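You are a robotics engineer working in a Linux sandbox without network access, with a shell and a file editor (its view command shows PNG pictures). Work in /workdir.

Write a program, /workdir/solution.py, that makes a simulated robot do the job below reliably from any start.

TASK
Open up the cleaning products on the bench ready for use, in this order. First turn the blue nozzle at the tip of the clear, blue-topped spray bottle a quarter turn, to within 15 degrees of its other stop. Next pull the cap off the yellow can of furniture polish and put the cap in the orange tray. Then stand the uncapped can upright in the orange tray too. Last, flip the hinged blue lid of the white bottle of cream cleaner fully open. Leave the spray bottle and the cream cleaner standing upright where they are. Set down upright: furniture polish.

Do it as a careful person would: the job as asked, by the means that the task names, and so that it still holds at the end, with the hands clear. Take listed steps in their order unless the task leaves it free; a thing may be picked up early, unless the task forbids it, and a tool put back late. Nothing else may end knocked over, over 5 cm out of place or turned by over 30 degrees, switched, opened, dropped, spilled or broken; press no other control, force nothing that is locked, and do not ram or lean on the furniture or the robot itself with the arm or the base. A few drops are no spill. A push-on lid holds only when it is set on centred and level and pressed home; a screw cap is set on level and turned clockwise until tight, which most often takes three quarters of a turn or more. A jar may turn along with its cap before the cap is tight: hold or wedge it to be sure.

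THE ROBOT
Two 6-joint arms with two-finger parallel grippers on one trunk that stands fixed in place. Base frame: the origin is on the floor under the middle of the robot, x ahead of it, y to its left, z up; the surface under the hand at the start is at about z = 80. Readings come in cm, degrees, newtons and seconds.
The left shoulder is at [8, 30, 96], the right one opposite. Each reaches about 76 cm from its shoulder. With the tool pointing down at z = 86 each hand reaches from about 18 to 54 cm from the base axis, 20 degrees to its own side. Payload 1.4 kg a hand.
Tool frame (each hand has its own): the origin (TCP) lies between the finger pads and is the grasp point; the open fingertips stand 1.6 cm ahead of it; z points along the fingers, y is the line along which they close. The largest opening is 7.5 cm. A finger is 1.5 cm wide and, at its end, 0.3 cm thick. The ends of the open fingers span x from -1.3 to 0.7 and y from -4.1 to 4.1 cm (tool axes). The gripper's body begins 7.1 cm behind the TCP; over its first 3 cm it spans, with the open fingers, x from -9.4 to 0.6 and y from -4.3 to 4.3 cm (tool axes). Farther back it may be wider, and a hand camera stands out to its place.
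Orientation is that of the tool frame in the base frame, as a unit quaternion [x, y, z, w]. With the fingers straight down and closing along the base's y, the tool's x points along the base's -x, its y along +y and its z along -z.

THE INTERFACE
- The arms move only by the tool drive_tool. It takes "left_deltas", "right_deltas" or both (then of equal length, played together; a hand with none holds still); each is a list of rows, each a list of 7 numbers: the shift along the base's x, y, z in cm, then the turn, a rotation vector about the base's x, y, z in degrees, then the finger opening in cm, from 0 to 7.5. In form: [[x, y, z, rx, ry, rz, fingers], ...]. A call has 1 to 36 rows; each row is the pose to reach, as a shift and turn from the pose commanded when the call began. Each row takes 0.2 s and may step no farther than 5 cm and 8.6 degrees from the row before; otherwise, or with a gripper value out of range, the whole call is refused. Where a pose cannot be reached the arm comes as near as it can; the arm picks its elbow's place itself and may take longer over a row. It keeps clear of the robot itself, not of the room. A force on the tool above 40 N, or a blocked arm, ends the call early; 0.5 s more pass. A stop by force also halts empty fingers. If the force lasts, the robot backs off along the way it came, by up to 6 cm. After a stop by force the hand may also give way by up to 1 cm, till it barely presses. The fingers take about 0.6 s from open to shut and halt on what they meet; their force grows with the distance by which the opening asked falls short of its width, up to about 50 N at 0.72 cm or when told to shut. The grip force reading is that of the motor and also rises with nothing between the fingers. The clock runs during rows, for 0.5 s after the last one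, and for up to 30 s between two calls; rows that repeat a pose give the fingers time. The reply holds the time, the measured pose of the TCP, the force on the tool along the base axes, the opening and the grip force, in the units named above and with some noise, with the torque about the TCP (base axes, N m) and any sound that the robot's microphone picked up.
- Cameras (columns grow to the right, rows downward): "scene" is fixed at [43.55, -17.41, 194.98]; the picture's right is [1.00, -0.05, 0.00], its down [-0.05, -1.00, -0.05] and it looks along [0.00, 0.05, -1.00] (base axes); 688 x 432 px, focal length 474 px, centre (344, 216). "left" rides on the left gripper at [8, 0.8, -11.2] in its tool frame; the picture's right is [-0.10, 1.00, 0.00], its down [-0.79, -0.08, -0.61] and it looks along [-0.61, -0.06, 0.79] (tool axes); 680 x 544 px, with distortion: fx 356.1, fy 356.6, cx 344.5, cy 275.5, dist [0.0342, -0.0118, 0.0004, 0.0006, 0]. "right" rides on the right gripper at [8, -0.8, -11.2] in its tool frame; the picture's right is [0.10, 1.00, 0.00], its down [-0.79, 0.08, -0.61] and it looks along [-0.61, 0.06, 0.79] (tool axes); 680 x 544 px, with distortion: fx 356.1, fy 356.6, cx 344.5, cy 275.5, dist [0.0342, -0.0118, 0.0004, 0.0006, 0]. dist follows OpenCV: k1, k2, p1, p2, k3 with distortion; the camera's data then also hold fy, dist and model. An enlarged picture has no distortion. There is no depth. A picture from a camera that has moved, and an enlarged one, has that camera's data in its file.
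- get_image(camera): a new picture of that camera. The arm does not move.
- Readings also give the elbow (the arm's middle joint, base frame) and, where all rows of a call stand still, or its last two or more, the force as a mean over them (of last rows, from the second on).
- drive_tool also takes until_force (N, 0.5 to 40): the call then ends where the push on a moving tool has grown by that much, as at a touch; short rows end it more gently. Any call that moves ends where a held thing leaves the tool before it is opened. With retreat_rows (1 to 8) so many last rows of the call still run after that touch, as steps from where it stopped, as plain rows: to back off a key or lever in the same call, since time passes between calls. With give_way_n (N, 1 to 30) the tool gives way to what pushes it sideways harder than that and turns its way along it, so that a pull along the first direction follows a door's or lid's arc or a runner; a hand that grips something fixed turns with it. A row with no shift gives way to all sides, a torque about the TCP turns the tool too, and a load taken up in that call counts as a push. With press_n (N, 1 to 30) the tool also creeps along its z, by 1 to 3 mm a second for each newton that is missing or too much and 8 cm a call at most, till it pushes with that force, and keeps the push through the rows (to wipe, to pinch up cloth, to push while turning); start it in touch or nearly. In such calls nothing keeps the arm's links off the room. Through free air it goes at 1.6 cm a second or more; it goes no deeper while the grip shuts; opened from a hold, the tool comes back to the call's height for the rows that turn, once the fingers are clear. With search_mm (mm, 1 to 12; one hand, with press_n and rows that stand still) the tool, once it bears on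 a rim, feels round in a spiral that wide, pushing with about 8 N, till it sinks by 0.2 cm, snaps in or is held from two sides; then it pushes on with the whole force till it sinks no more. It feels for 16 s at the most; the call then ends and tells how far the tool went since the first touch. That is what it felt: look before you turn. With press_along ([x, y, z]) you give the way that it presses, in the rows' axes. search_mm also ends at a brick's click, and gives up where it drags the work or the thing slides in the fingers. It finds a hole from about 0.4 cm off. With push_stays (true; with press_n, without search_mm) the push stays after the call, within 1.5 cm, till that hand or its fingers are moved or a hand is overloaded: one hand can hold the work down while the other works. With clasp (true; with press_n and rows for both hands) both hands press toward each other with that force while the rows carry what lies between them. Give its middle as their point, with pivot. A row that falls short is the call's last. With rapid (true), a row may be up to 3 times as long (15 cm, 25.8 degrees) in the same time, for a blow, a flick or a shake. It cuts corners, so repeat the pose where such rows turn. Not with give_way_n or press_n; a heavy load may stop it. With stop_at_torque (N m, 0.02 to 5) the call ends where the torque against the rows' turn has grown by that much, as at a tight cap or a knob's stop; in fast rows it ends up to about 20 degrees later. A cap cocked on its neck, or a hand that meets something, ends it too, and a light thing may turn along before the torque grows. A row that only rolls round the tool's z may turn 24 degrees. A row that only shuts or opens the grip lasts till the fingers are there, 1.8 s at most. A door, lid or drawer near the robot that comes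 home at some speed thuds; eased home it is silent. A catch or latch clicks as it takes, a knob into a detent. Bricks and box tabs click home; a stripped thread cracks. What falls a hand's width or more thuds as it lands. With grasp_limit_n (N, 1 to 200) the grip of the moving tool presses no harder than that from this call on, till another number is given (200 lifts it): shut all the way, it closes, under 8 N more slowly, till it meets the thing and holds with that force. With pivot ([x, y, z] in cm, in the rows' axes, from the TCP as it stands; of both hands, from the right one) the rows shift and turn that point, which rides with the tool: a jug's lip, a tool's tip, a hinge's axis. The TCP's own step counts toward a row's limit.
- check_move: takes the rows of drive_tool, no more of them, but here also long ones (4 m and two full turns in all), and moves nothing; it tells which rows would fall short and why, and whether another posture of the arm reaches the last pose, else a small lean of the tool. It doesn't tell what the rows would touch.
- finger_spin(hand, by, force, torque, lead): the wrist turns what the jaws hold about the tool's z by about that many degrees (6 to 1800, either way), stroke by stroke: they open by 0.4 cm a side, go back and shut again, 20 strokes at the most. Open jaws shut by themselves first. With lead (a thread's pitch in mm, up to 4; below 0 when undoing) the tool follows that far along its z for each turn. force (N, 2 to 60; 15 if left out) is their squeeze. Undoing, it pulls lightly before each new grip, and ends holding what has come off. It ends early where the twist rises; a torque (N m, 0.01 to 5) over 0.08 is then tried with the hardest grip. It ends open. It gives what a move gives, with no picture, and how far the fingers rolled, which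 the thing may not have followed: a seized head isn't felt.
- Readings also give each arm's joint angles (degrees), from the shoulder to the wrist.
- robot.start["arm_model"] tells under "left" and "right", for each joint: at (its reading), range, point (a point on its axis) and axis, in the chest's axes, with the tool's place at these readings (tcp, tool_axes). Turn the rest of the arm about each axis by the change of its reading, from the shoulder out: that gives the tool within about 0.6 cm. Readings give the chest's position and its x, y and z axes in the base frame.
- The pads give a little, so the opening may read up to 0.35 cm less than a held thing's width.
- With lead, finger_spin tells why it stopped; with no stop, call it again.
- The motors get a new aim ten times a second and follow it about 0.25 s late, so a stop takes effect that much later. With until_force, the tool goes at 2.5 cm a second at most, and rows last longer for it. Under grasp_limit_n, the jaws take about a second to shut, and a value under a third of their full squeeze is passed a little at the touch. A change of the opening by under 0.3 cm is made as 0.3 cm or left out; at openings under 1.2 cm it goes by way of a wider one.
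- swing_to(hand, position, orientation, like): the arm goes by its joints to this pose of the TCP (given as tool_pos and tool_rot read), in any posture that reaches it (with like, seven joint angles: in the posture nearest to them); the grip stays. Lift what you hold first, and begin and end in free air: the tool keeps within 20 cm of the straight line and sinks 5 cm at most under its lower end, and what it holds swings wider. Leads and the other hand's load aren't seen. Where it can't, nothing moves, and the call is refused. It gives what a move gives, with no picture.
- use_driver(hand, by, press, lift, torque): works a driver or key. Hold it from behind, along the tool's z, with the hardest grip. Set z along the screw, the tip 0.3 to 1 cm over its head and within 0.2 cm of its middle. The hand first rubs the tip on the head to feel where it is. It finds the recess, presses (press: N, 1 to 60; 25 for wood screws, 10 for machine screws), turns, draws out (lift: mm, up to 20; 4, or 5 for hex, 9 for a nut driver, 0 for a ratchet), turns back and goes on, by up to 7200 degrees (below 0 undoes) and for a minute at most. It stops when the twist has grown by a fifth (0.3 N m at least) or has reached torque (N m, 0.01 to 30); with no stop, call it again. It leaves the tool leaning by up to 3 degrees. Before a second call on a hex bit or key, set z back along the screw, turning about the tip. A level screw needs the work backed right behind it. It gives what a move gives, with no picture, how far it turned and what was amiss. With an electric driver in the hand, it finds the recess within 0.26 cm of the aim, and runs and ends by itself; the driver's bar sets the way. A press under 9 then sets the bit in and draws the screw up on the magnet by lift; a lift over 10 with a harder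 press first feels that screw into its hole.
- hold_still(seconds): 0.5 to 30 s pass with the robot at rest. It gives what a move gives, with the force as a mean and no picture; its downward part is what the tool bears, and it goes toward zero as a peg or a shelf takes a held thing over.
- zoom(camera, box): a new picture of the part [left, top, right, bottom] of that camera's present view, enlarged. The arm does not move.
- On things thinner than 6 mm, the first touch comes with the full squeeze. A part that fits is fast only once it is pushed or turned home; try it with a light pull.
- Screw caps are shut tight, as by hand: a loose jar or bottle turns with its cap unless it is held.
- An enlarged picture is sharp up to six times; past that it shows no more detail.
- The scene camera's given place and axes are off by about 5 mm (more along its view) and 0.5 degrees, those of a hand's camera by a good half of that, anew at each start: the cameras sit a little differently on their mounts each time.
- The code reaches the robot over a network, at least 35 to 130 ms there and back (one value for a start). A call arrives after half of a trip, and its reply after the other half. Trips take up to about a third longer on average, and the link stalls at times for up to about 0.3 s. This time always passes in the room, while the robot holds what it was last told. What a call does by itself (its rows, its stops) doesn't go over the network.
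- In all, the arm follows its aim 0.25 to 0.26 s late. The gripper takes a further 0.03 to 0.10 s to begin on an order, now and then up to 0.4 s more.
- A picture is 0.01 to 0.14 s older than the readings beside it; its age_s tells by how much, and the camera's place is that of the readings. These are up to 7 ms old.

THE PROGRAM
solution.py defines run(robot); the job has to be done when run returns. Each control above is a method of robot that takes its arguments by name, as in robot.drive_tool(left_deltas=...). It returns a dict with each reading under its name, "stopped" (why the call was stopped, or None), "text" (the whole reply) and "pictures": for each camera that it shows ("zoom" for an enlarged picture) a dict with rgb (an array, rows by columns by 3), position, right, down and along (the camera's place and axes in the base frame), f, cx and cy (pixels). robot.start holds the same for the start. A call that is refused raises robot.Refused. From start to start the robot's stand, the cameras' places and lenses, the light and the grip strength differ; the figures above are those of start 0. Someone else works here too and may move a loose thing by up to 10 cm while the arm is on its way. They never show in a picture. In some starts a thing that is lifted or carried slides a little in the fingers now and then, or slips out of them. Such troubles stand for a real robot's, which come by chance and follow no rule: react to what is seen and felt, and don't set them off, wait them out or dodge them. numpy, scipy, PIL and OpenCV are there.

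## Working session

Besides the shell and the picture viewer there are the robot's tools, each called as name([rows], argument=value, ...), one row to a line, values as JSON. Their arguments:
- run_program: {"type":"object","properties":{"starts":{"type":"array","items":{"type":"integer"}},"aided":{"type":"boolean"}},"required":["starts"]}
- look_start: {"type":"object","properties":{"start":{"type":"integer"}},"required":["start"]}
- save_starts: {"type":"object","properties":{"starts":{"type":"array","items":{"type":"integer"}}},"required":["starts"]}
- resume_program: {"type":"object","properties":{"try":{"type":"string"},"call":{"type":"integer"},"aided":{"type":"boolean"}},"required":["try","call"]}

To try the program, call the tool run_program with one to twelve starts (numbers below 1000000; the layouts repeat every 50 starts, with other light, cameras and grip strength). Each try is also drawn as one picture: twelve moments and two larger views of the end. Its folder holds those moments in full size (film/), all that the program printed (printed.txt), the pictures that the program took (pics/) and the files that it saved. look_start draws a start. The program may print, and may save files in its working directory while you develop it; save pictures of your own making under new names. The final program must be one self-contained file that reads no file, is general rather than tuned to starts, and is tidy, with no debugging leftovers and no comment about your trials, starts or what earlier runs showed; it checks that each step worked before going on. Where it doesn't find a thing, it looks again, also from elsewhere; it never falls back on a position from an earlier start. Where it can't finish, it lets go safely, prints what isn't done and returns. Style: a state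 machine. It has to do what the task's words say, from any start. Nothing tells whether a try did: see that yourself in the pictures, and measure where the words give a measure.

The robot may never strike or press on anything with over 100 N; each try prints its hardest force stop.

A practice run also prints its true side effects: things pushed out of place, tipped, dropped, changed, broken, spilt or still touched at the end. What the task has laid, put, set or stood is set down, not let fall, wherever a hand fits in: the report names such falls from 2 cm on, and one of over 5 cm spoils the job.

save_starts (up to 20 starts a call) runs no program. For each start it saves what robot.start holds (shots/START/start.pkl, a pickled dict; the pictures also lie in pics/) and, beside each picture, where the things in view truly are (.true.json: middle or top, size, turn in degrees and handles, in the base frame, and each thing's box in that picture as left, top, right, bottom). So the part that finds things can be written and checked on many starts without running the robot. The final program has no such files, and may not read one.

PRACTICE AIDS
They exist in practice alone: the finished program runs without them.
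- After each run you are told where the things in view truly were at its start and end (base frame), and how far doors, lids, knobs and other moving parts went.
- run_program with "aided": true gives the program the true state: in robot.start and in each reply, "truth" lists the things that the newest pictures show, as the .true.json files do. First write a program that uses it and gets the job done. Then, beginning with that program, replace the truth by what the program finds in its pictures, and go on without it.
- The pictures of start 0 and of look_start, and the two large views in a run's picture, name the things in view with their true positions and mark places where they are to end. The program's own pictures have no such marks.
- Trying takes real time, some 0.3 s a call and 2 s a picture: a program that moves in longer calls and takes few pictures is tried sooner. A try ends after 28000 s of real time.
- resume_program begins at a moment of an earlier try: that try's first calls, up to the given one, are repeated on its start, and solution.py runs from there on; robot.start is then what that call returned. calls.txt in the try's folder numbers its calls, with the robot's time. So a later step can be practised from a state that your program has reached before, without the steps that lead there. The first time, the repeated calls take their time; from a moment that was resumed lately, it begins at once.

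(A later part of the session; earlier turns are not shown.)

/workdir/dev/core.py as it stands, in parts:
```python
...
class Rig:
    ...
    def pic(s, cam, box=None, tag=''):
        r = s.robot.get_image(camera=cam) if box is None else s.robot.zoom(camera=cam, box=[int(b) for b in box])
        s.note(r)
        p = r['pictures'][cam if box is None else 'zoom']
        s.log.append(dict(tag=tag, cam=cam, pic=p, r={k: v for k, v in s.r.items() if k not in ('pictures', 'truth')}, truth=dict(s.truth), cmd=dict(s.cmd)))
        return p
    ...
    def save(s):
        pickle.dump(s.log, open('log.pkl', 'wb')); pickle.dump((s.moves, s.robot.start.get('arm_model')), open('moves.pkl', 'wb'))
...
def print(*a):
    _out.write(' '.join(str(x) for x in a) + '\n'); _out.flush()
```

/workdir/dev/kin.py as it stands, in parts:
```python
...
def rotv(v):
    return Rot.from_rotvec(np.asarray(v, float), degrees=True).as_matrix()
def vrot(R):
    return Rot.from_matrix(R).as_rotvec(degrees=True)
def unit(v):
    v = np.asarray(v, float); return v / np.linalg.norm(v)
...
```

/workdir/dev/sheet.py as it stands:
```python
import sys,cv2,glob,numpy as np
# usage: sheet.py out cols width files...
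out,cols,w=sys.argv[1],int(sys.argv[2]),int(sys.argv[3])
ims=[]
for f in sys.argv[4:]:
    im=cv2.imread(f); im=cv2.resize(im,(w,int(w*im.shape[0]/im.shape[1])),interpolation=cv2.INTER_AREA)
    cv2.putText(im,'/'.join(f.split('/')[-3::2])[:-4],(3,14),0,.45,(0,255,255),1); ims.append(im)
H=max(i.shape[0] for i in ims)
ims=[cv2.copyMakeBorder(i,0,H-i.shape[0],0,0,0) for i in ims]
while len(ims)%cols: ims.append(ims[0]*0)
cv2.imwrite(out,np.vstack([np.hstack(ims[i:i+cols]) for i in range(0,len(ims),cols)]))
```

```bash
cd /workdir; cat dev/vis.py dev/loc.py; cat dev/am.py | head -c 3000
```

```text
import cv2
from scipy.optimize import least_squares

class View:
    def __init__(s, pic, shift=None):
        s.rgb = pic['rgb']
        s.axes = np.array([pic['right'], pic['down'], pic['along']], float)
        s.origin = np.array(pic['position'], float) + (0 if shift is None else shift @ s.axes)
        s.f = np.array([pic['f'], pic.get('fy', pic['f'])]); s.c = np.array([pic['cx'], pic['cy']])
    def px(s, X):
        d = (np.asarray(X) - s.origin) @ s.axes.T
        return s.c + s.f * d[..., :2] / d[..., 2:]
    def ray(s, uv):
        uv = (np.asarray(uv, float) - s.c) / s.f
        return np.concatenate([uv, np.ones(uv.shape[:-1] + (1,))], -1) @ s.axes
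    def depth(s, X):
        return (np.asarray(X) - s.origin) @ s.axes[2]
    def at_height(s, uv, z):
        r = s.ray(uv)
        return s.origin + r * (z - s.origin[2]) / r[..., 2:]

def tint(rgb, colour):
    r, g, b = cv2.GaussianBlur(rgb.astype(np.float32), (0, 0), 1.0).transpose(2, 0, 1)
    if colour == 'blue':
        s = b - (r + g) / 2; return s, s > .25 * b + 4
    if colour == 'yellow':
        s = np.minimum(r, 1.3 * g) - b; return s, (s > .42 * r + 6) & (g > .58 * r) & (g < 1.05 * r)
    if colour == 'orange':
        s = r - (g + b) / 2; return s, (s > .42 * r + 6) & (g < .56 * r)

def blobs(mask, least):
    n, lab, st, cen = cv2.connectedComponentsWithStats(mask.astype(np.uint8), connectivity=4)
    return [lab == k for k in 1 + np.argsort(-st[1:, 4]) if st[k, 4] >= least]

def outline(score, blob):
    c = max(cv2.findContours(blob.astype(np.uint8), cv2.RETR_EXTERNAL, cv2.CHAIN_APPROX_NONE)[0], key=len)[:, 0].astype(np.float32)
    t = np.roll(c, -4, 0) - np.roll(c, 4, 0)
    n = np.c_[-t[:, 1], t[:, 0]] / np.maximum(np.linalg.norm(t, axis=1), 1e-3)[:, None]
    k = np.arange(-4, 5.1, .5, dtype=np.float32)
    P = (c[:, None] + n[:, None] * k[:, None]).astype(np.float32)
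    v = cv2.remap(score, P[..., 0], P[..., 1], cv2.INTER_LINEAR, borderMode=cv2.BORDER_REPLICATE)
    inner, outer = v[:, :3].mean(1), v[:, -3:].mean(1)
    share = np.clip((v - outer[:, None]) / np.maximum(inner - outer, 1)[:, None], 0, 1).mean(1)
    return c + n * (k[0] - .25 + share * (len(k) * .5))[:, None] + .5

def ring(r, z, n=48):
    a = np.arange(n) * 2 * np.pi / n
    return np.c_[r * np.cos(a), r * np.sin(a), np.full(n, z)]
def box(xs, ys, zs):
    return np.array([[x, y, z] for x in xs for y in ys for z in zs], float)
DIRS = ring(1, 0, 72)[:, :2]
def rounded_square(a, c, x):
    r = ring(c, 0, 16)
    return np.c_[np.full(16, x), r[:, :2] + np.sign(r[:, :2].round(5)) * (a - c)]
FLIP = np.vstack([ring(1.95, -1.9), ring(1.95, -.5), ring(1.9, .38), ring(1.86, .47), ring(1.78, .5), box([2.42], [-.66, .66], [-.35, -.1])])
CAP = np.vstack([ring(2.85, -2.6), ring(2.8, 2.1), ring(2.68, 2.38), ring(2.35, 2.5), ring(1.2, 2.6)])
NOZ = np.vstack([rounded_square(.77, .35, -.9), rounded_square(.68, .32, .82), rounded_square(.61, .28, .9), box([.78], [-.72, .72], [-.35, .35]), box([.78], [-.35, .35], [-.72, .72])])
KINDS = dict(flip=(FLIP, 'blue'), cap=(CAP, 'yellow'), noz=(NOZ, 'blue'))
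def fit_hull(v, pts, M, X, R, stiff=(.3, .3, .3)):
    h = (pts @ DIRS.T).max(0)
    def res(y):
        return np.r_[(v.px(M @ (R @ rotv(y[3:])).T + y[:3]) @ DIRS.T).max(0) - h, y[3:] * stiff]
    f = least_squares(res, np.r_[X, 0, 0, 0], max_nfev=15)
    f = least_squares(res, f.x, loss='soft_l1', max_nfev=30)
    return f.x[:3], R @ rotv(f.x[3:]), np.abs(f.fun[:-3]).mean() * v.depth(f.x[:3]) / v.f[0], f.x[3:]
def zoombox(lo, hi, shape, margin=1.5):
    H, W = shape[:2]; c = (lo + hi) / 2
    h = min(H / 2, max(H / 12, (hi - lo)[1] / 2 * margin, (hi - lo)[0] / 2 * margin * H / W))
    half = np.array([h * W / H, h]); c = np.clip(c, half, np.array([W, H]) - half)
    return [*(c - half), *(c + half)]
def calib(g, h):
    v = View(g.pic(h, [215, 130, 475, 338], 'tips'))
    p, R = g.pose(h)
    im = cv2.GaussianBlur(v.rgb.max(2).astype(np.float32), (0, 0), 1)
    tips = np.array([[.55, -3.92, 1.55], [.55, 3.92, 1.55]]) @ R.T + p
    seen = []
    for u in v.px(tips).astype(int):
        x0, y0 = max(u[0] - 70, 0), u[1] - 70
        sub = im[y0:y0 + 170, x0:x0 + 140]
        b = blobs(sub < (np.median(sub[:20]) + np.percentile(sub, 8)) / 2, 100)[0]
        ys, xs = np.nonzero(b); t = ys.min()
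        k = ys <= t + 6
        seen.append([xs[k].mean() + x0 + .5, ys[k].mean() + y0 + .5])
    f = least_squares(lambda s: (v.px(tips - s @ v.axes) - seen).ravel(), np.zeros(3))
    print('calib', h, f.x.round(2), f.fun.round(1))
    g.shift[h] = f.x
def locate(g, h, kind, X, R=np.eye(3), stiff=(.3, .3, .3), tag=''):
    M, col = KINDS[kind]
    v = View(g.pic(h, tag=tag), g.shift[h])
    U = v.px(M @ R.T + X); area = cv2.contourArea(cv2.convexHull(U.astype(np.float32)))
    best = None
    sc, m = tint(v.rgb, col)
    if kind == 'cap': m = cv2.erode(m.astype(np.uint8), np.ones((2, 2)))
    for b in blobs(m, area * .3):
        P = np.argwhere(b)[:, ::-1]
        a = cv2.contourArea(cv2.convexHull(P)) + 1
        cost = (np.linalg.norm(P.mean(0) - U.mean(0)) / 45) ** 2 + (np.log(a / area) / .3) ** 2 + ((1 - len(P) / a) / .1) ** 2
        if best is None or cost < best[0]: best = cost, P
    if best is None or best[0] > 9:
        print('not found', kind, best and best[0]); return None
    P = best[1]
    X0 = v.origin + v.ray(P.mean(0)) * v.depth(X)
    z = View(g.pic(h, zoombox(P.min(0), P.max(0) + 1, v.rgb.shape), tag + ' ' + kind), g.shift[h])
    sc, m = tint(z.rgb, col)
    if kind == 'flip': m = cv2.morphologyEx(m.astype(np.uint8), cv2.MORPH_CLOSE, np.ones((9, 9)))
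    u = z.px(X0)
    b = min(blobs(m, area * .3 * (z.f[0] / v.f[0]) ** 2), key=lambda b: np.linalg.norm(np.argwhere(b).mean(0)[::-1] - u))
    Y, S, e, rv = fit_hull(z, outline(sc, b), M, X0, R, stiff)
    g.log[-1].update(kind=kind, Y=Y, S=S, shift=g.shift[h])
    print('  locate', tag, kind, Y.round(2), 'd', (Y - X).round(2), 'rot', rv.round(1), 'err %.3f' % e)
    return Y, S
def park(g):
    g.shift = {}
    g.go('right', [28, -33, 102], tool(0, 65)); g.go('left', [28, 33, 102], tool(0, 65))
    g.jgo('right', [31, -42, 108], tool(-25, 25)); g.jgo('left', [28, 48, 108], tool(40, 25))
    calib(g, 'left'); calib(g, 'right')
def fine(g, h, p, R, tol=.08, n=5):
    for i in range(n):
        m, S = g.pose(h); c, Q = g.cmd[h]
        if np.linalg.norm(p - m) < tol: break
        g.go(h, c + .7 * (p - m), rotv(.5 * vrot(R @ S.T)) @ Q)
    print('  fine', i, (g.pose(h)[0] - p).round(2))
def tr(g, cam='scene'):
    t = g.truth
    return {n: (t[n].get('centre'), t[n].get('now', t[n].get('tilt')), t[n].get('yaw')) for n in t}
AM = {'left': {'at': [0.29, 26.59, 0.0, 92.84, 60.84, 90.36, -0.28], 'range': [[-148.0, 173.0], [-88.0, 118.0], [0.0, 0.0], [2.0, 175.0], [-88.0, 88.0], [2.0, 178.0], [-118.0, 118.0]], 'point': [[6.0, 30.0, -4.09], [8.0, 29.99, 0.0], [8.0, 29.99, 0.0], [19.82, 29.93, 23.61], [44.1, 29.81, 16.8], [48.02, 29.79, 9.38], [44.05, 29.83, 5.87]], 'axis': [[0.0, 0.0, -1.0], [0.005, 1.0, 0.0], [0.0, 0.0, 0.0], [0.005, 1.0, 0.0], [0.005, 1.0, 0.0], [1.0, -0.005, -0.0047], [0.0047, -0.0063, 1.0]], 'slides': [False, False, False, False, False, False, False], 'tcp': [39.59, 29.96, -7.21], 'tool_axes': [[-0.9999, 0.01, 0.0047], [0.01, 0.9999, 0.0063], [-0.0047, 0.0063, -1.0]]}, 'right': {'at': [0.26, 26.83, 0.0, 93.4, 60.07, 89.6, -0.18], 'range': [[-148.0, 173.0], [-88.0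, 118.0], [0.0, 0.0], [2.0, 175.0], [-88.0, 88.0], [2.0, 178.0], [-118.0, 118.0]], 'point': [[6.0, -30.0, -4.09], [8.0, -29.99, 0.0], [8.0, -29.99, 0.0], [19.92, -29.93, 23.56], [44.1, -29.82, 16.41], [48.02, -29.81, 8.99], [44.05, -29.8, 5.48]], 'axis': [[0.0, 0.0, 1.0], [-0.0046, 1.0, 0.0], [0.0, 0.0, 0.0], [-0.0046, 1.0, 0.0], [-0.0046, 1.0, 0.0], [-1.0, -0.0046, 0.0052], [-0.0052, 0.007, -1.0]], 'slides': [False, False, False, False, False, False, False], 'tcp': [39.58, -29.74, -7.6], 'tool_axes': [[-1.0, -0.0078, 0.0052], [-0.0078, 0.9999, 0.0071], [-0.0052, 0.007, -1.0]]}}
```

View /workdir/start0/pics/000_scene.png

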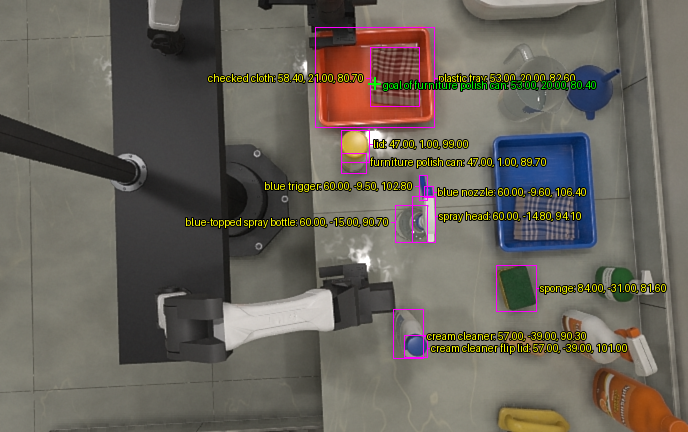

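```bash
cd /workdir; cat dev/mk.sh; cat dev/e7.py; cat dev/e5.py; cat dev/e6.py; cat shots/1/pics/000_scene.true.json | python3 -c "
import json,sys
d=json.load(sys.stdin)
for t in (d if isinstance(d,list) else d.get('things',d)): print(t)
"; nproc
```

```text
#!/bin/sh
cd /workdir/dev; cat kin.py am.py core.py "$@" > ../solution.py
def wide(g, h, X, half, tag):
    p, R = g.pose(h); P = dict(g.robot.start['pictures'][h])
    p0 = np.array(g.robot.start[h + '_tool_pos']); R0 = Rot.from_quat(g.robot.start[h + '_tool_rot']).as_matrix()
    for k in ('right', 'down', 'along'): P[k] = R @ R0.T @ P[k]
    P['position'] = p + R @ R0.T @ (P['position'] - p0)
    v = View(P); u = v.px(X); r = half * v.f[0] / v.depth(X)
    g.pic(h, zoombox(u - r, u + r, v.rgb.shape, 1), tag); g.log[-1]['shift'] = g.shift[h]
def run(robot):
    g = Rig(robot); park(g)
    noz = g.T('blue nozzle'); h = 'right'; mid = noz + [0, -1, -3.5]
    g.look('scene', mid, 9, 'spray')
    g.jgo('left', [42, 28, 112], tool(-20, 10, 0))
    Rl = tool(-65, 25, 0); c = Rl @ np.array([8, 0, -11.2])
    g.jgo('left', noz + [-10, 30, 1] - c, Rl)
    wide(g, 'left', mid, 8, 'spray'); wide(g, 'left', noz, 4, 'spray')
    R0 = tool(15, 0, -90)
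    g.jgo(h, [40, -25, 112], tool(15, 25, 0))
    R = tool(5, 25); g.jgo(h, mid - R @ unit([-.42, 0, .9]) * 22 - R @ [8, 0, -11.2], R); wide(g, h, mid, 8, 'spray')
    g.jgo(h, [42, -20, 110], tool(15, 10, -45))
    for p, d in ((0, 12), (0, 8), (0, 5), (-8, 5), (18, 5), (32, 5), (32, 9)):
        R = rotv([0, p, 0]) @ R0; t = noz + [0, 0, 1] - R[:, 2] * d
        g.go(h, t, R, grip=4); fine(g, h, t, R, n=2)
        wide(g, h, mid, 9, 'spray')
    g.save()
def run(robot):
    h = 'right'
    robot.start = robot.hold_still(seconds=.5)
    g = Rig(robot); g.grip[h] = 4
    x = g.pose(h)[0][0] + .1
    for i in range(12):
        g.go(h, g.cmd[h][0] + [.6 * (x - g.pose(h)[0][0]), 0, .5], rotv([0,-.7,0]) @ g.cmd[h][1], v=.15, hold=2); g.show(h)
        g.pic(h, [230, 150, 450, 326]); t = tr(g); print('    ', t['cream cleaner flip lid'], t['cream cleaner'])
    g.save()
def run(robot):
    g = Rig(robot); park(g)
    noz = g.T('blue nozzle'); h = 'right'
    F = rotv([0, 0, 90])
    Rl = tool(-50, 0, 90)
    g.jgo('left', [42, 28, 112], tool(-20, 10, 60))
    c = Rl @ np.array([8, 0, -11.2])
    Rl = tool(-62, 0, -90); c = Rl @ np.array([8, 0, -11.2])
    Rl = tool(-65, 25, 0); c = Rl @ np.array([8, 0, -11.2])
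    g.jgo('left', noz + [-10, 30, 1] - c, Rl); g.show('left')
    def watch():
        g.pic('left', tag='watch'); g.look('left', noz, 4, 'watch'); t = tr(g); print('    ', t['blue nozzle'], t['blue trigger'], t['blue-topped spray bottle'])
    R0 = tool(15, 0, -90)
    g.jgo(h, [40, -25, 110], tool(15, 10, -45))
    g.go(h, noz - R0[:, 2] * 8, R0, grip=3); g.show(h)
    X, S = locate(g, h, 'noz', noz, F)
    g.go(h, X - R0[:, 2] * 4, R0); g.show(h)
    X, S = locate(g, h, 'noz', X, F)
    for p in (20, 35):
        R = rotv([0, p, 0]) @ R0
        g.go(h, X - R[:, 2] * 4, R); g.show(h)
        locate(g, h, 'noz', X, F)
    for k in range(2):
        R = rotv([0, 35, 0]) @ R0
        A = X + [0, .35, 0]
        g.go(h, A - R[:, 2] * 4, R, grip=3)
        Y, S = locate(g, h, 'noz', X, F) or (X, S)
        B = Y + [0, .35, 0]
        off = lambda R: -R[:, 2] * .5
        g.go(h, B + off(R), R, v=1); fine(g, h, B + off(R), R); g.show(h); watch()
        bias = g.cmd[h][0] - B - off(R)
        g.go(h, grip=0, hold=3, grasp_limit_n=25); g.show(h); watch()
        for p in (20, 5, -8):
            R = rotv([0, p, 0]) @ R0; t = (35 - p) / 35
            g.go(h, B + (A - B) * t + off(R) + bias, R, w=3); g.show(h); watch()
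        g.go(h, grip=2.4, hold=3); g.show(h); watch()
        g.go(h, g.cmd[h][0] - R[:, 2] * 4, v=1); watch()
    g.save()
{'name': 'blue nozzle', 'centre': [65.0, -9.6, 106.4], 'handles': [[65.0, -9.5, 106.4]], 'moves': 'turns', 'axis': [0.0, -1.0, 0.0], 'pivot': [65.0, -10.0, 106.4], 'now': 0.0, 'shut_open': [0.0, 90.0], 'box': [329, 127, 340, 137]}
{'name': 'furniture polish can', 'centre': [52.0, 1.0, 89.7], 'size': [5.7, 5.7, 19.5], 'yaw': -90.0, 'tilt': 0, 'foot_top_z': [80.0, 99.5], 'box': [274, 223, 306, 254]}
{'name': 'tray', 'top': [58.0, 20.0, 80.4], 'size': [23.0, 18.6], 'yaw': 0.0}
{'name': 'cream cleaner flip lid', 'centre': [62.0, -39.0, 101.0], 'handles': [[59.8, -39.0, 100.7]], 'moves': 'turns', 'axis': [0.0, 1.0, 0.0], 'pivot': [64.0, -39.0, 100.7], 'now': -0.0, 'shut_open': [0.0, 150.0], 'box': [490, 132, 514, 157]}
{'name': 'plastic tray', 'centre': [58.0, 20.0, 82.6], 'size': [27.0, 22.6, 5.3], 'yaw': 0.0, 'tilt': 0, 'foot_top_z': [80.0, 85.3], 'box': [136, 148, 254, 288]}
{'name': 'cream cleaner', 'centre': [62.0, -39.0, 90.3], 'size': [8.0, 4.6, 20.5], 'yaw': -90.0, 'tilt': 0, 'foot_top_z': [80.0, 100.5], 'box': [457, 140, 514, 186]}
{'name': 'checked cloth', 'centre': [63.4, 21.0, 80.7], 'corners': [[69.6, 27.7, 80.9], [58.4, 28.7, 80.5], [57.5, 14.9, 81.4], [68.6, 13.6, 80.8]], 'top_z': 81.7, 'own_corners': [[69.6, 27.7, 80.9], [69.2, 28.0, 81.0], [69.4, 26.2, 81.3], [68.9, 26.1, 81.3]], 'lies_open': 0.26, 'box': [157, 168, 227, 224]}
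{'name': 'blue-topped spray bottle', 'centre': [65.0, -15.0, 90.7], 'size': [7.9, 7.9, 21.4], 'yaw': -90.0, 'tilt': 0, 'foot_top_z': [80.0, 101.4], 'box': [343, 140, 384, 190]}
{'name': 'lid', 'centre': [52.0, 1.0, 99.0], 'size': [5.7, 5.7, 5.2], 'yaw': -90.0, 'tilt': 0, 'foot_top_z': [96.4, 101.6], 'box': [265, 205, 299, 241]}
{'name': 'spray head', 'centre': [65.0, -14.8, 94.1], 'size': [8.5, 3.4, 26.3], 'yaw': -90.0, 'tilt': 0, 'foot_top_z': [81.0, 107.2], 'box': [339, 124, 390, 167]}
{'name': 'blue trigger', 'centre': [65.0, -9.5, 102.8], 'handles': [[65.0, -8.0, 101.6]], 'moves': 'turns', 'axis': [-1.0, 0.0, 0.0], 'pivot': [65.0, -11.4, 105.6], 'now': -0.0, 'shut_open': [0.0, 30.0], 'box': [313, 137, 348, 150]}
{'name': 'top drawer', 'centre': [69.0, 37.0, 68.6], 'handles': [[44.2, 37.0, 69.9]], 'moves': 'slides', 'axis': [-1.0, 0.0, 0.0], 'now': 0.0, 'shut_open': [0.0, 47.5]}
{'name': 'second drawer', 'centre': [69.0, 37.0, 56.4], 'handles': [[44.2, 37.0, 57.7]], 'moves': 'slides', 'axis': [-1.0, 0.0, 0.0], 'now': 0.0, 'shut_open': [0.0, 47.5]}
2
```

```bash
cd /workdir; python3 - <<'E'
import json,glob,collections
c=collections.defaultdict(list)
for s in range(40):
    d=json.load(open(f'shots/{s}/pics/000_scene.true.json'))
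    d=d if isinstance(d,list) else d['things']
    T={t['name']:t for t in d}
    k=tuple((n,tuple(T[n]['centre']),T[n].get('yaw')) for n in ('blue-topped spray bottle','furniture polish can') if n in T)
    c[k].append(s)
for k,v in c.items(): print(k,v)
E
cat runs/014_start1/calls.txt | head -50; ls runs/014_start1 runs/014_start1/pics
```

```text
(('blue-topped spray bottle', (60.0, -15.0, 90.7), -90.0), ('furniture polish can', (47.0, 1.0, 89.7), -90.0)) [0, 5, 10, 15, 20, 25]
(('blue-topped spray bottle', (65.0, -15.0, 90.7), -90.0), ('furniture polish can', (52.0, 1.0, 89.7), -90.0)) [1, 6, 11, 16, 21, 26, 30]
(('blue-topped spray bottle', (55.0, -10.0, 90.7), -90.0), ('furniture polish can', (42.0, 6.0, 89.7), -90.0)) [2, 7, 12, 17, 22, 34, 37]
(('blue-topped spray bottle', (65.0, -10.0, 90.7), -90.0), ('furniture polish can', (52.0, 6.0, 89.7), -90.0)) [3, 8, 13, 18, 23, 28, 32, 35, 38]
(('blue-topped spray bottle', (60.0, -10.0, 90.7), -90.0), ('furniture polish can', (47.0, 6.0, 89.7), -90.0)) [4, 24, 29, 33, 36, 39]
(('blue-topped spray bottle', (55.0, -5.0, 90.7), -90.0), ('furniture polish can', (42.0, 11.0, 89.7), -90.0)) [9, 14, 19]
(('blue-topped spray bottle', (65.0, -5.0, 90.7), -90.0), ('furniture polish can', (52.0, 11.0, 89.7), -90.0)) [27, 31]
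1 2.0 s drive_tool
2 3.7 s drive_tool
3 5.7 s drive_tool
4 8.1 s drive_tool
5 8.1 s zoom
6 8.2 s zoom
7 8.2 s zoom
8 10.6 s drive_tool
9 13.2 s drive_tool
10 13.2 s zoom
11 13.3 s zoom
12 15.2 s drive_tool
13 17.5 s drive_tool
14 17.6 s zoom
15 19.7 s drive_tool
16 22.1 s drive_tool
17 22.8 s drive_tool
18 23.6 s drive_tool
19 23.6 s zoom
20 24.6 s drive_tool
21 25.3 s drive_tool
22 26.1 s drive_tool
23 26.1 s zoom
24 26.9 s drive_tool
25 27.6 s drive_tool
26 28.4 s drive_tool
27 28.4 s zoom
28 29.4 s drive_tool
29 30.1 s drive_tool
30 30.9 s drive_tool
31 30.9 s zoom
32 32.5 s drive_tool
33 33.3 s drive_tool
34 34.0 s drive_tool
35 34.0 s zoom
36 35.2 s drive_tool
37 36.0 s drive_tool
38 36.7 s drive_tool
39 36.8 s zoom
40 37.7 s drive_tool
41 38.5 s drive_tool
42 39.2 s drive_tool
43 39.3 s zoom
runs/014_start1:
calls.txt
film
film.png
log.pkl
moves.pkl
out.txt
pics
printed.txt
solution.py

runs/014_start1/pics:
000_left.json
000_left.png
000_right.json
000_right.png
000_scene.json
000_scene.png
006_zoom.json
006_zoom.png
007_zoom.json
007_zoom.png
008_zoom.json
008_zoom.png
012_zoom.json
012_zoom.png
013_zoom.json
013_zoom.png
016_zoom.json
016_zoom.png
022_zoom.json
022_zoom.png
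027_zoom.json
027_zoom.png
031_zoom.json
031_zoom.png
036_zoom.json
036_zoom.png
040_zoom.json
040_zoom.png
045_zoom.json
045_zoom.png
049_zoom.json
049_zoom.png
```

save_starts(starts=[40,41,42,43,44,45,46,47,48,49])

```text
shots/40: start.pkl, pics/000_scene.true.json, pics/000_right.true.json, pics/000_left.true.json
shots/41: start.pkl, pics/000_scene.true.json, pics/000_right.true.json, pics/000_left.true.json
shots/42: start.pkl, pics/000_scene.true.json, pics/000_right.true.json, pics/000_left.true.json
shots/43: start.pkl, pics/000_scene.true.json, pics/000_right.true.json, pics/000_left.true.json
shots/44: start.pkl, pics/000_scene.true.json, pics/000_right.true.json, pics/000_left.true.json
shots/45: start.pkl, pics/000_scene.true.json, pics/000_right.true.json, pics/000_left.true.json
shots/46: start.pkl, pics/000_scene.true.json, pics/000_right.true.json, pics/000_left.true.json
shots/47: start.pkl, pics/000_scene.true.json, pics/000_right.true.json, pics/000_left.true.json
shots/48: start.pkl, pics/000_scene.true.json, pics/000_right.true.json, pics/000_left.true.json
shots/49: start.pkl, pics/000_scene.true.json, pics/000_right.true.json, pics/000_left.true.json
```

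```bash
cd /workdir; python3 dev/sheet.py pics/s.png 3 520 runs/014_start1/pics/0{08,12,13,16,22,31,36,40,45}_zoom.png; python3 - <<'E'
import json,glob,collections
for s in range(40,50):
    d=json.load(open(f'/workdir/shots/{s}/pics/000_scene.true.json'))
    d=d if isinstance(d,list) else d['things']
    T={t['name']:t for t in d}
    print(s,T['blue-topped spray bottle']['centre'])
E
```

```text
40 [65.0, -10.0, 90.7]
41 [60.0, -10.0, 90.7]
42 [65.0, -10.0, 90.7]
43 [60.0, -10.0, 90.7]
44 [60.0, -10.0, 90.7]
45 [60.0, -10.0, 90.7]
46 [60.0, -10.0, 90.7]
47 [55.0, -5.0, 90.7]
48 [60.0, -10.0, 90.7]
49 [55.0, -5.0, 90.7]
```

View /workdir/pics/s.png

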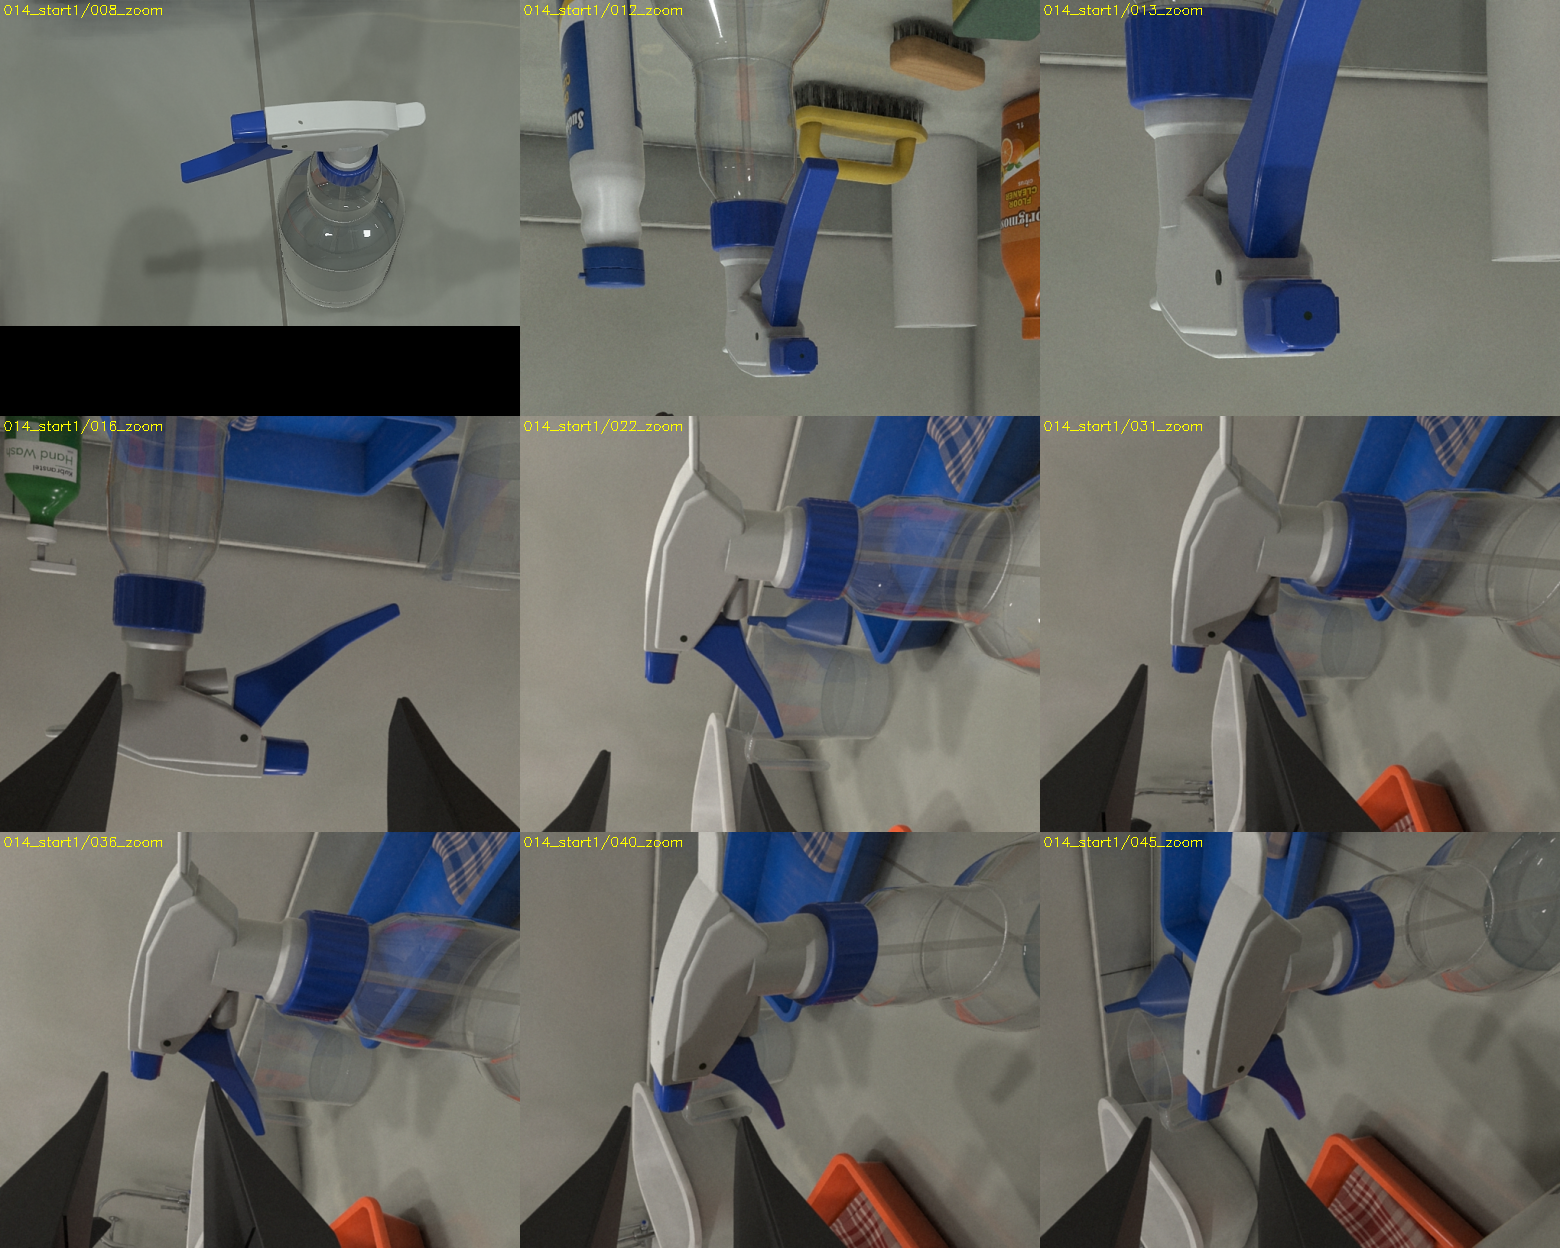

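```bash
cd /workdir/dev; cat > fit.py <<'E'
import cv2
from scipy.optimize import least_squares
from scipy.spatial import ConvexHull

class View:
    def __init__(s, pic, shift=None):
        s.rgb = pic['rgb']
        s.axes = np.array([pic['right'], pic['down'], pic['along']], float)
        s.origin = np.array(pic['position'], float) + (0 if shift is None else shift @ s.axes)
        s.f = np.array([pic['f'], pic.get('fy', pic['f'])]); s.c = np.array([pic['cx'], pic['cy']])
        s.blocks = []
    def px(s, X):
        d = (np.asarray(X) - s.origin) @ s.axes.T
        return s.c + s.f * d[..., :2] / d[..., 2:]
    def ray(s, uv):
        uv = (np.asarray(uv, float) - s.c) / s.f
        return np.concatenate([uv, np.ones(uv.shape[:-1] + (1,))], -1) @ s.axes
    def depth(s, X):
        return (np.asarray(X) - s.origin) @ s.axes[2]
    def scale(s, X):
        return s.f[0] / s.depth(X)
    def at_height(s, uv, z):
        r = s.ray(uv)
        return s.origin + r * (z - s.origin[2]) / r[..., 2:]

def tint(rgb, colour):
    r, g, b = cv2.GaussianBlur(rgb.astype(np.float32), (0, 0), 1.0).transpose(2, 0, 1)
    if colour == 'blue':
        s = b - g; return s, (s > .28 * b + 4) & (b > 1.15 * r)
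    if colour == 'yellow':
        s = np.minimum(r, 1.3 * g) - b; return s, (s > .42 * r + 6) & (g > .58 * r) & (g < 1.05 * r)
    if colour == 'orange':
        s = r - (g + b) / 2; return s, (s > .42 * r + 6) & (g < .56 * r)

def blobs(mask, least):
    n, lab, st, cen = cv2.connectedComponentsWithStats(mask.astype(np.uint8), connectivity=4)
    return [lab == k for k in 1 + np.argsort(-st[1:, 4]) if st[k, 4] >= least]

def ring(r, z, n=48):
    a = np.arange(n) * 2 * np.pi / n
    return np.c_[r * np.cos(a), r * np.sin(a), np.full(n, z)]
def lathe(*profile):
    return np.vstack([ring(r, z) for r, z in profile])
def box(xs, ys, zs):
    return np.array([[x, y, z] for x in xs for y in ys for z in zs], float)
def slab(profile, half):
    return np.array([[x, y, z] for x, z in profile for y in (-half, half)], float)
def rounded_square(a, c, x):
    r = ring(c, 0, 16)
    return np.c_[np.full(16, x), r[:, :2] + np.sign(r[:, :2].round(5)) * (a - c)]

def pierces(solid, eye, P, reach):
    planes = ConvexHull(solid).equations
    den = (P - eye) @ planes[:, :3].T
    t = -(planes[:, :3] @ eye + planes[:, 3]) / np.where(np.abs(den) < 1e-9, 1e-9, den)
    enter = np.where(den < 0, t, -np.inf).max(1)
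    return (enter < np.where(den < 0, np.inf, t).min(1)) & (enter < reach)

def contour(v, parts, covers, step=4):
    """samples of the visible outline: (index a, index b, share, normal) into vstack(parts)"""
    out, base = [], 0
    H, W = v.rgb.shape[:2]
    for k, part in enumerate(parts):
        U = v.px(part)
        a = ConvexHull(U).vertices; b = np.roll(a, -1)
        e = U[b] - U[a]; L = np.linalg.norm(e, axis=1); c = np.r_[0, np.cumsum(L)]
        s = np.arange(step / 2, c[-1], step); i = np.searchsorted(c, s) - 1
        t = (s - c[i]) / L[i]; n = np.c_[e[i, 1], -e[i, 0]] / L[i, None]
        X = part[a[i]] + t[:, None] * (part[b[i]] - part[a[i]])
        u = v.px(X)
        ok = (u > 4).all(1) & (u < [W - 4, H - 4]).all(1)
        side = n @ v.axes[:2]
        for j, other in enumerate(parts):
            if j != k: ok &= ~pierces(other, v.origin, X + .08 * side, np.inf)
        for other in covers + v.blocks:
            ok &= ~pierces(other, v.origin, X - .08 * side, 1)
        out.append(np.c_[base + a[i], base + b[i], t, n][ok]); base += len(part)
    out = np.vstack(out)
    return out[:, 0].astype(int), out[:, 1].astype(int), out[:, 2:3], out[:, 3:]

def edges(score, u, n, span):
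    k = np.arange(-span - 3, span + 3.1, 1, dtype=np.float32)
    P = (u[:, None] - .5 + n[:, None] * k[:, None]).astype(np.float32)
    s = cv2.remap(score, P[..., 0], P[..., 1], cv2.INTER_LINEAR, borderMode=cv2.BORDER_REPLICATE)
    drop = np.maximum(s[:, :-2] - s[:, 2:], 0); k = k[1:-1]
    best = 2 + (drop * np.exp(-.5 * (k / span) ** 2))[:, 2:-2].argmax(1)
    near = best[:, None] + np.arange(-2, 3)
    w = np.take_along_axis(drop, near, 1) ** 2 + 1e-6
    return (w * k[near]).sum(1) / w.sum(1), np.sqrt(w.max(1))

def placed(shape, y, R):
    S = rotv(y[3:6]) @ R
    parts, covers = shape(*y[6:])
    return [p @ S.T + y[:3] for p in parts], [p @ S.T + y[:3] for p in covers]

def coarse(v, mask, shape, y, R, radius, turns=(0,), sizes=(1,)):
    k = min(1., 10 / v.scale(y[:3]))
    img = cv2.resize(mask.astype(np.float32), None, fx=k, fy=k, interpolation=cv2.INTER_AREA)
    best = -1, y
    for turn in turns:
        for size in sizes:
            z = y.copy(); z[:3] = v.origin + (y[:3] - v.origin) / size
            z[3:6] = vrot(rotv(turn * unit(y[:3] - v.origin)) @ rotv(y[3:6]))
            parts, covers = placed(shape, z, R)
            polys = [v.px(p) * k for p in parts]
            lo = np.floor(np.vstack(polys).min(0)) - 6; hi = np.ceil(np.vstack(polys).max(0)) + 6
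            T = np.zeros((hi - lo).astype(int)[::-1], np.uint8)
            for p in polys: cv2.fillConvexPoly(T, cv2.convexHull(((p - lo - .5) * 16).astype(np.int32)), 1, shift=4)
            rim = cv2.dilate(T, np.ones((9, 9))) - T
            T = (T / T.sum() - .8 * rim / rim.sum()).astype(np.float32)
            pad = max(T.shape)
            M = cv2.matchTemplate(cv2.copyMakeBorder(img, pad, pad, pad, pad, cv2.BORDER_CONSTANT), T, cv2.TM_CCORR)
            du = (np.indices(M.shape)[::-1].transpose(1, 2, 0) - pad - lo) / k
            M = M - .15 * ((du ** 2).sum(2) / (radius * v.scale(y[:3])) ** 2)
            i = np.unravel_index(M.argmax(), M.shape)
            if M[i] > best[0]:
                z[:3] = v.origin + v.ray(v.px(z[:3]) + du[i]) * v.depth(z[:3]); best = M[i], z
    return best

def refine(v, score, shape, y, R, sigma, spans=(.5, .35, .25, .15, .1, .1)):
    y0 = y.copy()
    for span in spans:
        parts, covers = placed(shape, y, R)
        a, b, t, n = contour(v, parts, covers)
        def at(z):
            P = np.vstack(placed(shape, z, R)[0]); return v.px(P[a] + t * (P[b] - P[a]))
        u = at(y); px = max(3, int(span * v.scale(y[:3])))
        d, w = edges(score, u, n, px)
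        w = np.minimum(1, w / np.percentile(w, 50)) ** 2
        J = np.array([((at(y + e) - u) * n).sum(1) * 100 for e in np.eye(len(y)) * .01]).T
        step = np.zeros(len(y))
        for c in (1, .6, .4, .3, .25):
            r = d - J @ step
            q = w / (1 + (r / (c * px)) ** 2) ** 2 / 8
            step = np.linalg.solve(J.T @ (J * q[:, None]) + np.diag(1 / sigma ** 2), J.T @ (q * d) + (y0 - y) / sigma ** 2)
        y = y + step
    r = d - J @ step
    return y, np.mean((np.abs(r) < max(1.2, .04 * v.scale(y[:3]))) & (w > .1)), (a, b, t, n, u + n * d[:, None], q)

def fingers(p, R, width):
    one = np.array([[x, y, z] for xs, ys, z in (((.85, -.7), (-.15, .5), 1.8), ((.85, -9.4), (-.15, 2.3), -7.1)) for x in xs for y in ys]) + [0, width / 2, 0]
    return [(one * [1, s, 1]) @ R.T + p for s in (-1, 1)]

def draw(v, shape, y, R, info=None):
    im = v.rgb.copy()
    parts, covers = placed(shape, y, R)
    for c in covers + v.blocks: cv2.polylines(im, [cv2.convexHull(v.px(c).astype(np.int32))], True, (255, 255, 0), 1)
    a, b, t, n = contour(v, parts, covers); P = np.vstack(parts)
    for u in v.px(P[a] + t * (P[b] - P[a])): cv2.circle(im, (int(u[0] * 16 - 8), int(u[1] * 16 - 8)), 16, (0, 255, 0), -1, cv2.LINE_AA, 4)
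    return im
E
cat > bundle.py <<'E'
exec(open('/workdir/dev/kin.py').read()); exec(open('/workdir/dev/fit.py').read())
import pickle, sys
from PIL import Image
P0 = np.array([-1.15,-1.25,-0.11,-2.76,2.2,-5.09,4.37,-6.5,4.23,-6.92,1.65,-5.76,-0.73,-4.12,-2.38,-3.36,-2.38,-2.0, .55,.5, 1.72,-5.2,-7.4, .77,.68,.9,.35, 1.0,-4.05])
def make(P):
    T = P[:18].reshape(9,2); w0,w1,r,zt,zb,n0,n1,nl,nc = P[18:27]; T2b = P[27:29]
    def sl(pts): return np.array([[x,s*(w0+(w1-w0)*(z+1.2)/-5.7),z] for x,z in pts for s in (-1,1)])
    noz = np.vstack([rounded_square(n0, nc, -.9), rounded_square(n1, nc*.92, nl-.08), rounded_square(n1-.07, nc*.8, nl), box([nl-.12], [-n1-.04, n1+.04], [-.35, .35]), box([nl-.12], [-.35, .35], [-n1-.04, n1+.04])])
    mid=(T[5]*.35+T[6]*.65)
    parts = [sl(T[[0,1,6,7,8]]), sl([T[1],T2b,mid,T[6]]), sl([T2b,T[2],T[5],mid]), sl(T[[2,3,4,5]]), lathe((r,zb),(r,zt-.15),(r-.12,zt))+[-5.4,0,0]]
    covers = [slab([(-.88,.85),(-.88,-1.3),(-2.4,-2.05),(-4.2,-3.1),(-7,-3.1),(-8.3,-1),(-4,.85)],1.02), lathe((1.6,zt-.02),(1.45,-3))+[-5.4,0,0]]
    return lambda ang=0: ([noz @ rotv([-ang,0,0]).T]+parts, covers)
R = rotv([0,0,90]); V=[]
for s in (1,4,9):
    for e in pickle.load(open(f'/workdir/runs/014_start{s}/log.pkl','rb')):
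        if e['tag']!='spray': continue
        v = View(e['pic'], e.get('shift')); h=e['cam']
        if h!='scene': v.blocks = fingers(np.array(e['r'][h+'_tool_pos']), Rot.from_quat(e['r'][h+'_tool_rot']).as_matrix(), e['r'][h+'_gripper_width'])
        X=np.array(e['truth']['blue nozzle']['centre']); sc,m = tint(v.rgb,'blue')
        y=np.r_[X,0,0,0]
        q,y = coarse(v,m,make(P0),y,R,4,(-6,0,6),(.93,1,1.07) if h!='scene' else (1,))
        sig=np.array([2,2,2,5,5,5.]) if h!='scene' else np.array([2,2,.3,.5,.5,1])
        V.append(dict(v=v,sc=sc,y=y,X=X,sig=sig,h=h,s=s,q=q,e=e))
P=P0.copy()
for it in range(5):
    A=np.eye(len(P))/.3**2; B=(P0-P)/.3**2
    for d in V:
        d['y'],d['ok'],(a,b,t,n,tgt,q)=refine(d['v'],d['sc'],make(P),d['y'],R,d['sig'],spans=(.5,.35,.25,.15,.1,.1) if it==0 else (.2,.12))
        def at(PP,y):
            Z=np.vstack(placed(make(PP),y,R)[0]); return ((d['v'].px(Z[a]+t*(Z[b]-Z[a]))-tgt)*n).sum(1)
        r=at(P,d['y']); Jp=np.array([(at(P+e,d['y'])-r)*1000 for e in np.eye(len(P))*.001]).T; Jy=np.array([(at(P,d['y']+e)-r)*100 for e in np.eye(6)*.01]).T
        Hy=Jy.T@(Jy*q[:,None])+np.diag(1/d['sig']**2); C=Jp.T@(Jy*q[:,None]); gy=-Jy.T@(q*r)+(np.r_[d['X'],0,0,0]-d['y'])/d['sig']**2
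        A+=Jp.T@(Jp*q[:,None])-C@np.linalg.solve(Hy,C.T); B+=-Jp.T@(q*r)-C@np.linalg.solve(Hy,gy)
    P=P+np.linalg.solve(A,B); print(it,P.round(2).tolist(), np.mean([d['ok'] for d in V]))
for i,d in enumerate(V):
    print(d['s'],d['h'],'q %.2f ok %.2f'%(d['q'],d['ok']),(d['y'][:3]-d['X']).round(2),d['y'][3:].round(1),'depth %.1f'%d['v'].depth(d['X']))
    Image.fromarray(draw(d['v'],make(P),d['y'],R)).save(f'/workdir/pics/b{i:02d}.png')
E
time python3 bundle.py
```

```text
0 [-1.15, -1.25, -0.17, -2.7, 2.16, -4.97, 4.25, -6.36, 4.06, -6.78, 1.6, -5.63, -0.74, -4.0, -2.32, -3.26, -2.32, -2.0, 0.54, 0.5, 1.69, -5.0, -7.02, 0.76, 0.66, 0.89, 0.39, 1.03, -3.96] 0.6153816557002183
1 [-1.15, -1.25, -0.18, -2.68, 2.13, -4.91, 4.22, -6.29, 4.0, -6.71, 1.59, -5.57, -0.74, -3.95, -2.29, -3.23, -2.3, -1.96, 0.54, 0.5, 1.68, -4.89, -6.84, 0.76, 0.65, 0.9, 0.43, 1.05, -3.93] 0.6974553467485225
2 [-1.15, -1.25, -0.18, -2.68, 2.12, -4.87, 4.22, -6.26, 3.99, -6.68, 1.59, -5.53, -0.73, -3.92, -2.26, -3.21, -2.27, -2.0, 0.55, 0.51, 1.69, -4.82, -6.74, 0.76, 0.64, 0.91, 0.44, 1.09, -3.92] 0.7548605822013558
3 [-1.15, -1.24, -0.17, -2.68, 2.12, -4.85, 4.21, -6.24, 3.96, -6.65, 1.59, -5.51, -0.74, -3.9, -2.25, -3.2, -2.26, -1.96, 0.54, 0.52, 1.69, -4.79, -6.68, 0.75, 0.64, 0.92, 0.46, 1.09, -3.91] 0.7849157824008647
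4 [-1.14, -1.24, -0.16, -2.68, 2.11, -4.84, 4.19, -6.22, 3.94, -6.63, 1.58, -5.49, -0.75, -3.88, -2.26, -3.19, -2.3, -2.0, 0.54, 0.53, 1.7, -4.76, -6.64, 0.75, 0.64, 0.93, 0.46, 1.09, -3.89] 0.8133732713177088
1 scene q 0.46 ok 0.88 [ 0.88 -0.43  0.22] [-0.5 -0.5  0.6] depth 93.1
1 left q 0.72 ok 0.96 [-0.05 -1.23  2.08] [-1.6 -4.4 -1.9] depth 31.0
1 left q 0.62 ok 0.91 [-0.1  -0.99  1.87] [-2.5 -4.6 -2. ] depth 31.0
1 right q 0.70 ok 0.89 [0.29 0.43 1.51] [ 0.  -2.7 -1.1] depth 23.4
1 right q 0.57 ok 0.81 [-0.3   0.66  1.87] [-0.5 -2.9  1.5] depth 24.0
1 right q 0.52 ok 0.80 [-0.29  0.31  1.77] [-0.5 -3.3  1.2] depth 20.8
1 right q 0.50 ok 0.68 [-0.24  0.29  1.6 ] [-0.6 -2.7  0.5] depth 18.5
1 right q 0.57 ok 0.70 [-0.51  0.15  1.63] [-1.2 -1.6  1.5] depth 18.3
1 right q 0.42 ok 0.83 [0.09 0.41 1.5 ] [-0.3 -2.9  0.8] depth 18.6
1 right q 0.42 ok 0.82 [0.28 0.55 1.15] [-0.3 -2.8  0.9] depth 18.9
1 right q 0.43 ok 0.89 [0.27 0.95 1.34] [-0.3 -2.7  1.1] depth 21.9
4 scene q 0.41 ok 0.88 [ 0.35  1.75 -0.59] [ 0.   0.  -0.5] depth 87.7
4 left q 0.77 ok 0.93 [ 0.55 -1.11  0.26] [-1.8  1.4  0.7] depth 30.6
4 left q 0.34 ok 0.96 [ 0.47 -0.86  0.26] [-2.   1.1  0.7] depth 30.6
4 right q 0.74 ok 0.86 [ 1.16 -0.15 -0.49] [-1.8  1.  -0.3] depth 23.0
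4 right q 0.58 ok 0.78 [ 1.43  0.36 -0.58] [-1.9  0.9 -0.3] depth 23.5
4 right q 0.51 ok 0.66 [ 1.23  0.09 -0.5 ] [-1.7  0.1  0.3] depth 20.3
4 right q 0.51 ok 0.60 [ 1.2   0.1  -0.42] [-1.6  0.1  0.1] depth 17.8
4 right q 0.52 ok 0.64 [ 1.18  0.13 -0.37] [-1.8  0.5  1. ] depth 17.7
4 right q 0.43 ok 0.81 [ 1.08 -0.03 -0.47] [-1.6  0.1 -0.1] depth 17.9
4 right q 0.40 ok 0.82 [ 1.03 -0.07 -0.6 ] [-1.9  0.5 -0.3] depth 18.2
4 right q 0.43 ok 0.86 [ 0.97  0.1  -0.66] [-1.9  0.3 -0.2] depth 21.3
9 scene q 0.43 ok 0.89 [ 0.62 -0.67 -0.25] [ 0.4 -0.3  0.8] depth 92.3
9 left q 0.72 ok 0.92 [ 1.09 -1.28 -1.6 ] [ 1.8 -1.3 -1.7] depth 30.1
9 left q 0.14 ok 0.98 [ 0.92 -0.8  -1.6 ] [ 2.3 -1.  -1.1] depth 30.1
9 right q 0.65 ok 0.88 [-0.41  0.1   3.1 ] [ 7.4 -2.3 -2.8] depth 21.9
9 right q 0.49 ok 0.77 [-1.32 -0.47  2.67] [ 7.9 -1.3  1.2] depth 22.8
9 right q 0.50 ok 0.71 [-1.22 -0.74  2.53] [ 7.6 -1.6  0.6] depth 19.6
9 right q 0.44 ok 0.66 [-1.25 -0.76  2.39] [ 7.6 -1.7  0.7] depth 17.2
9 right q 0.47 ok 0.51 [-0.27 -0.21  2.31] [ 4.9  8.2 -5.5] depth 17.1
9 right q 0.37 ok 0.83 [-0.75 -0.13  2.34] [ 6.9 -2.2 -1.9] depth 17.5
9 right q 0.36 ok 0.83 [-0.44  0.26  2.11] [ 6.8 -2.5 -2.1] depth 17.8
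9 right q 0.40 ok 0.87 [-0.42  0.69  2.38] [ 6.7 -2.2 -2.1] depth 20.7
real	0m16.738s
user	0m16.516s
sys	0m0.292s
```

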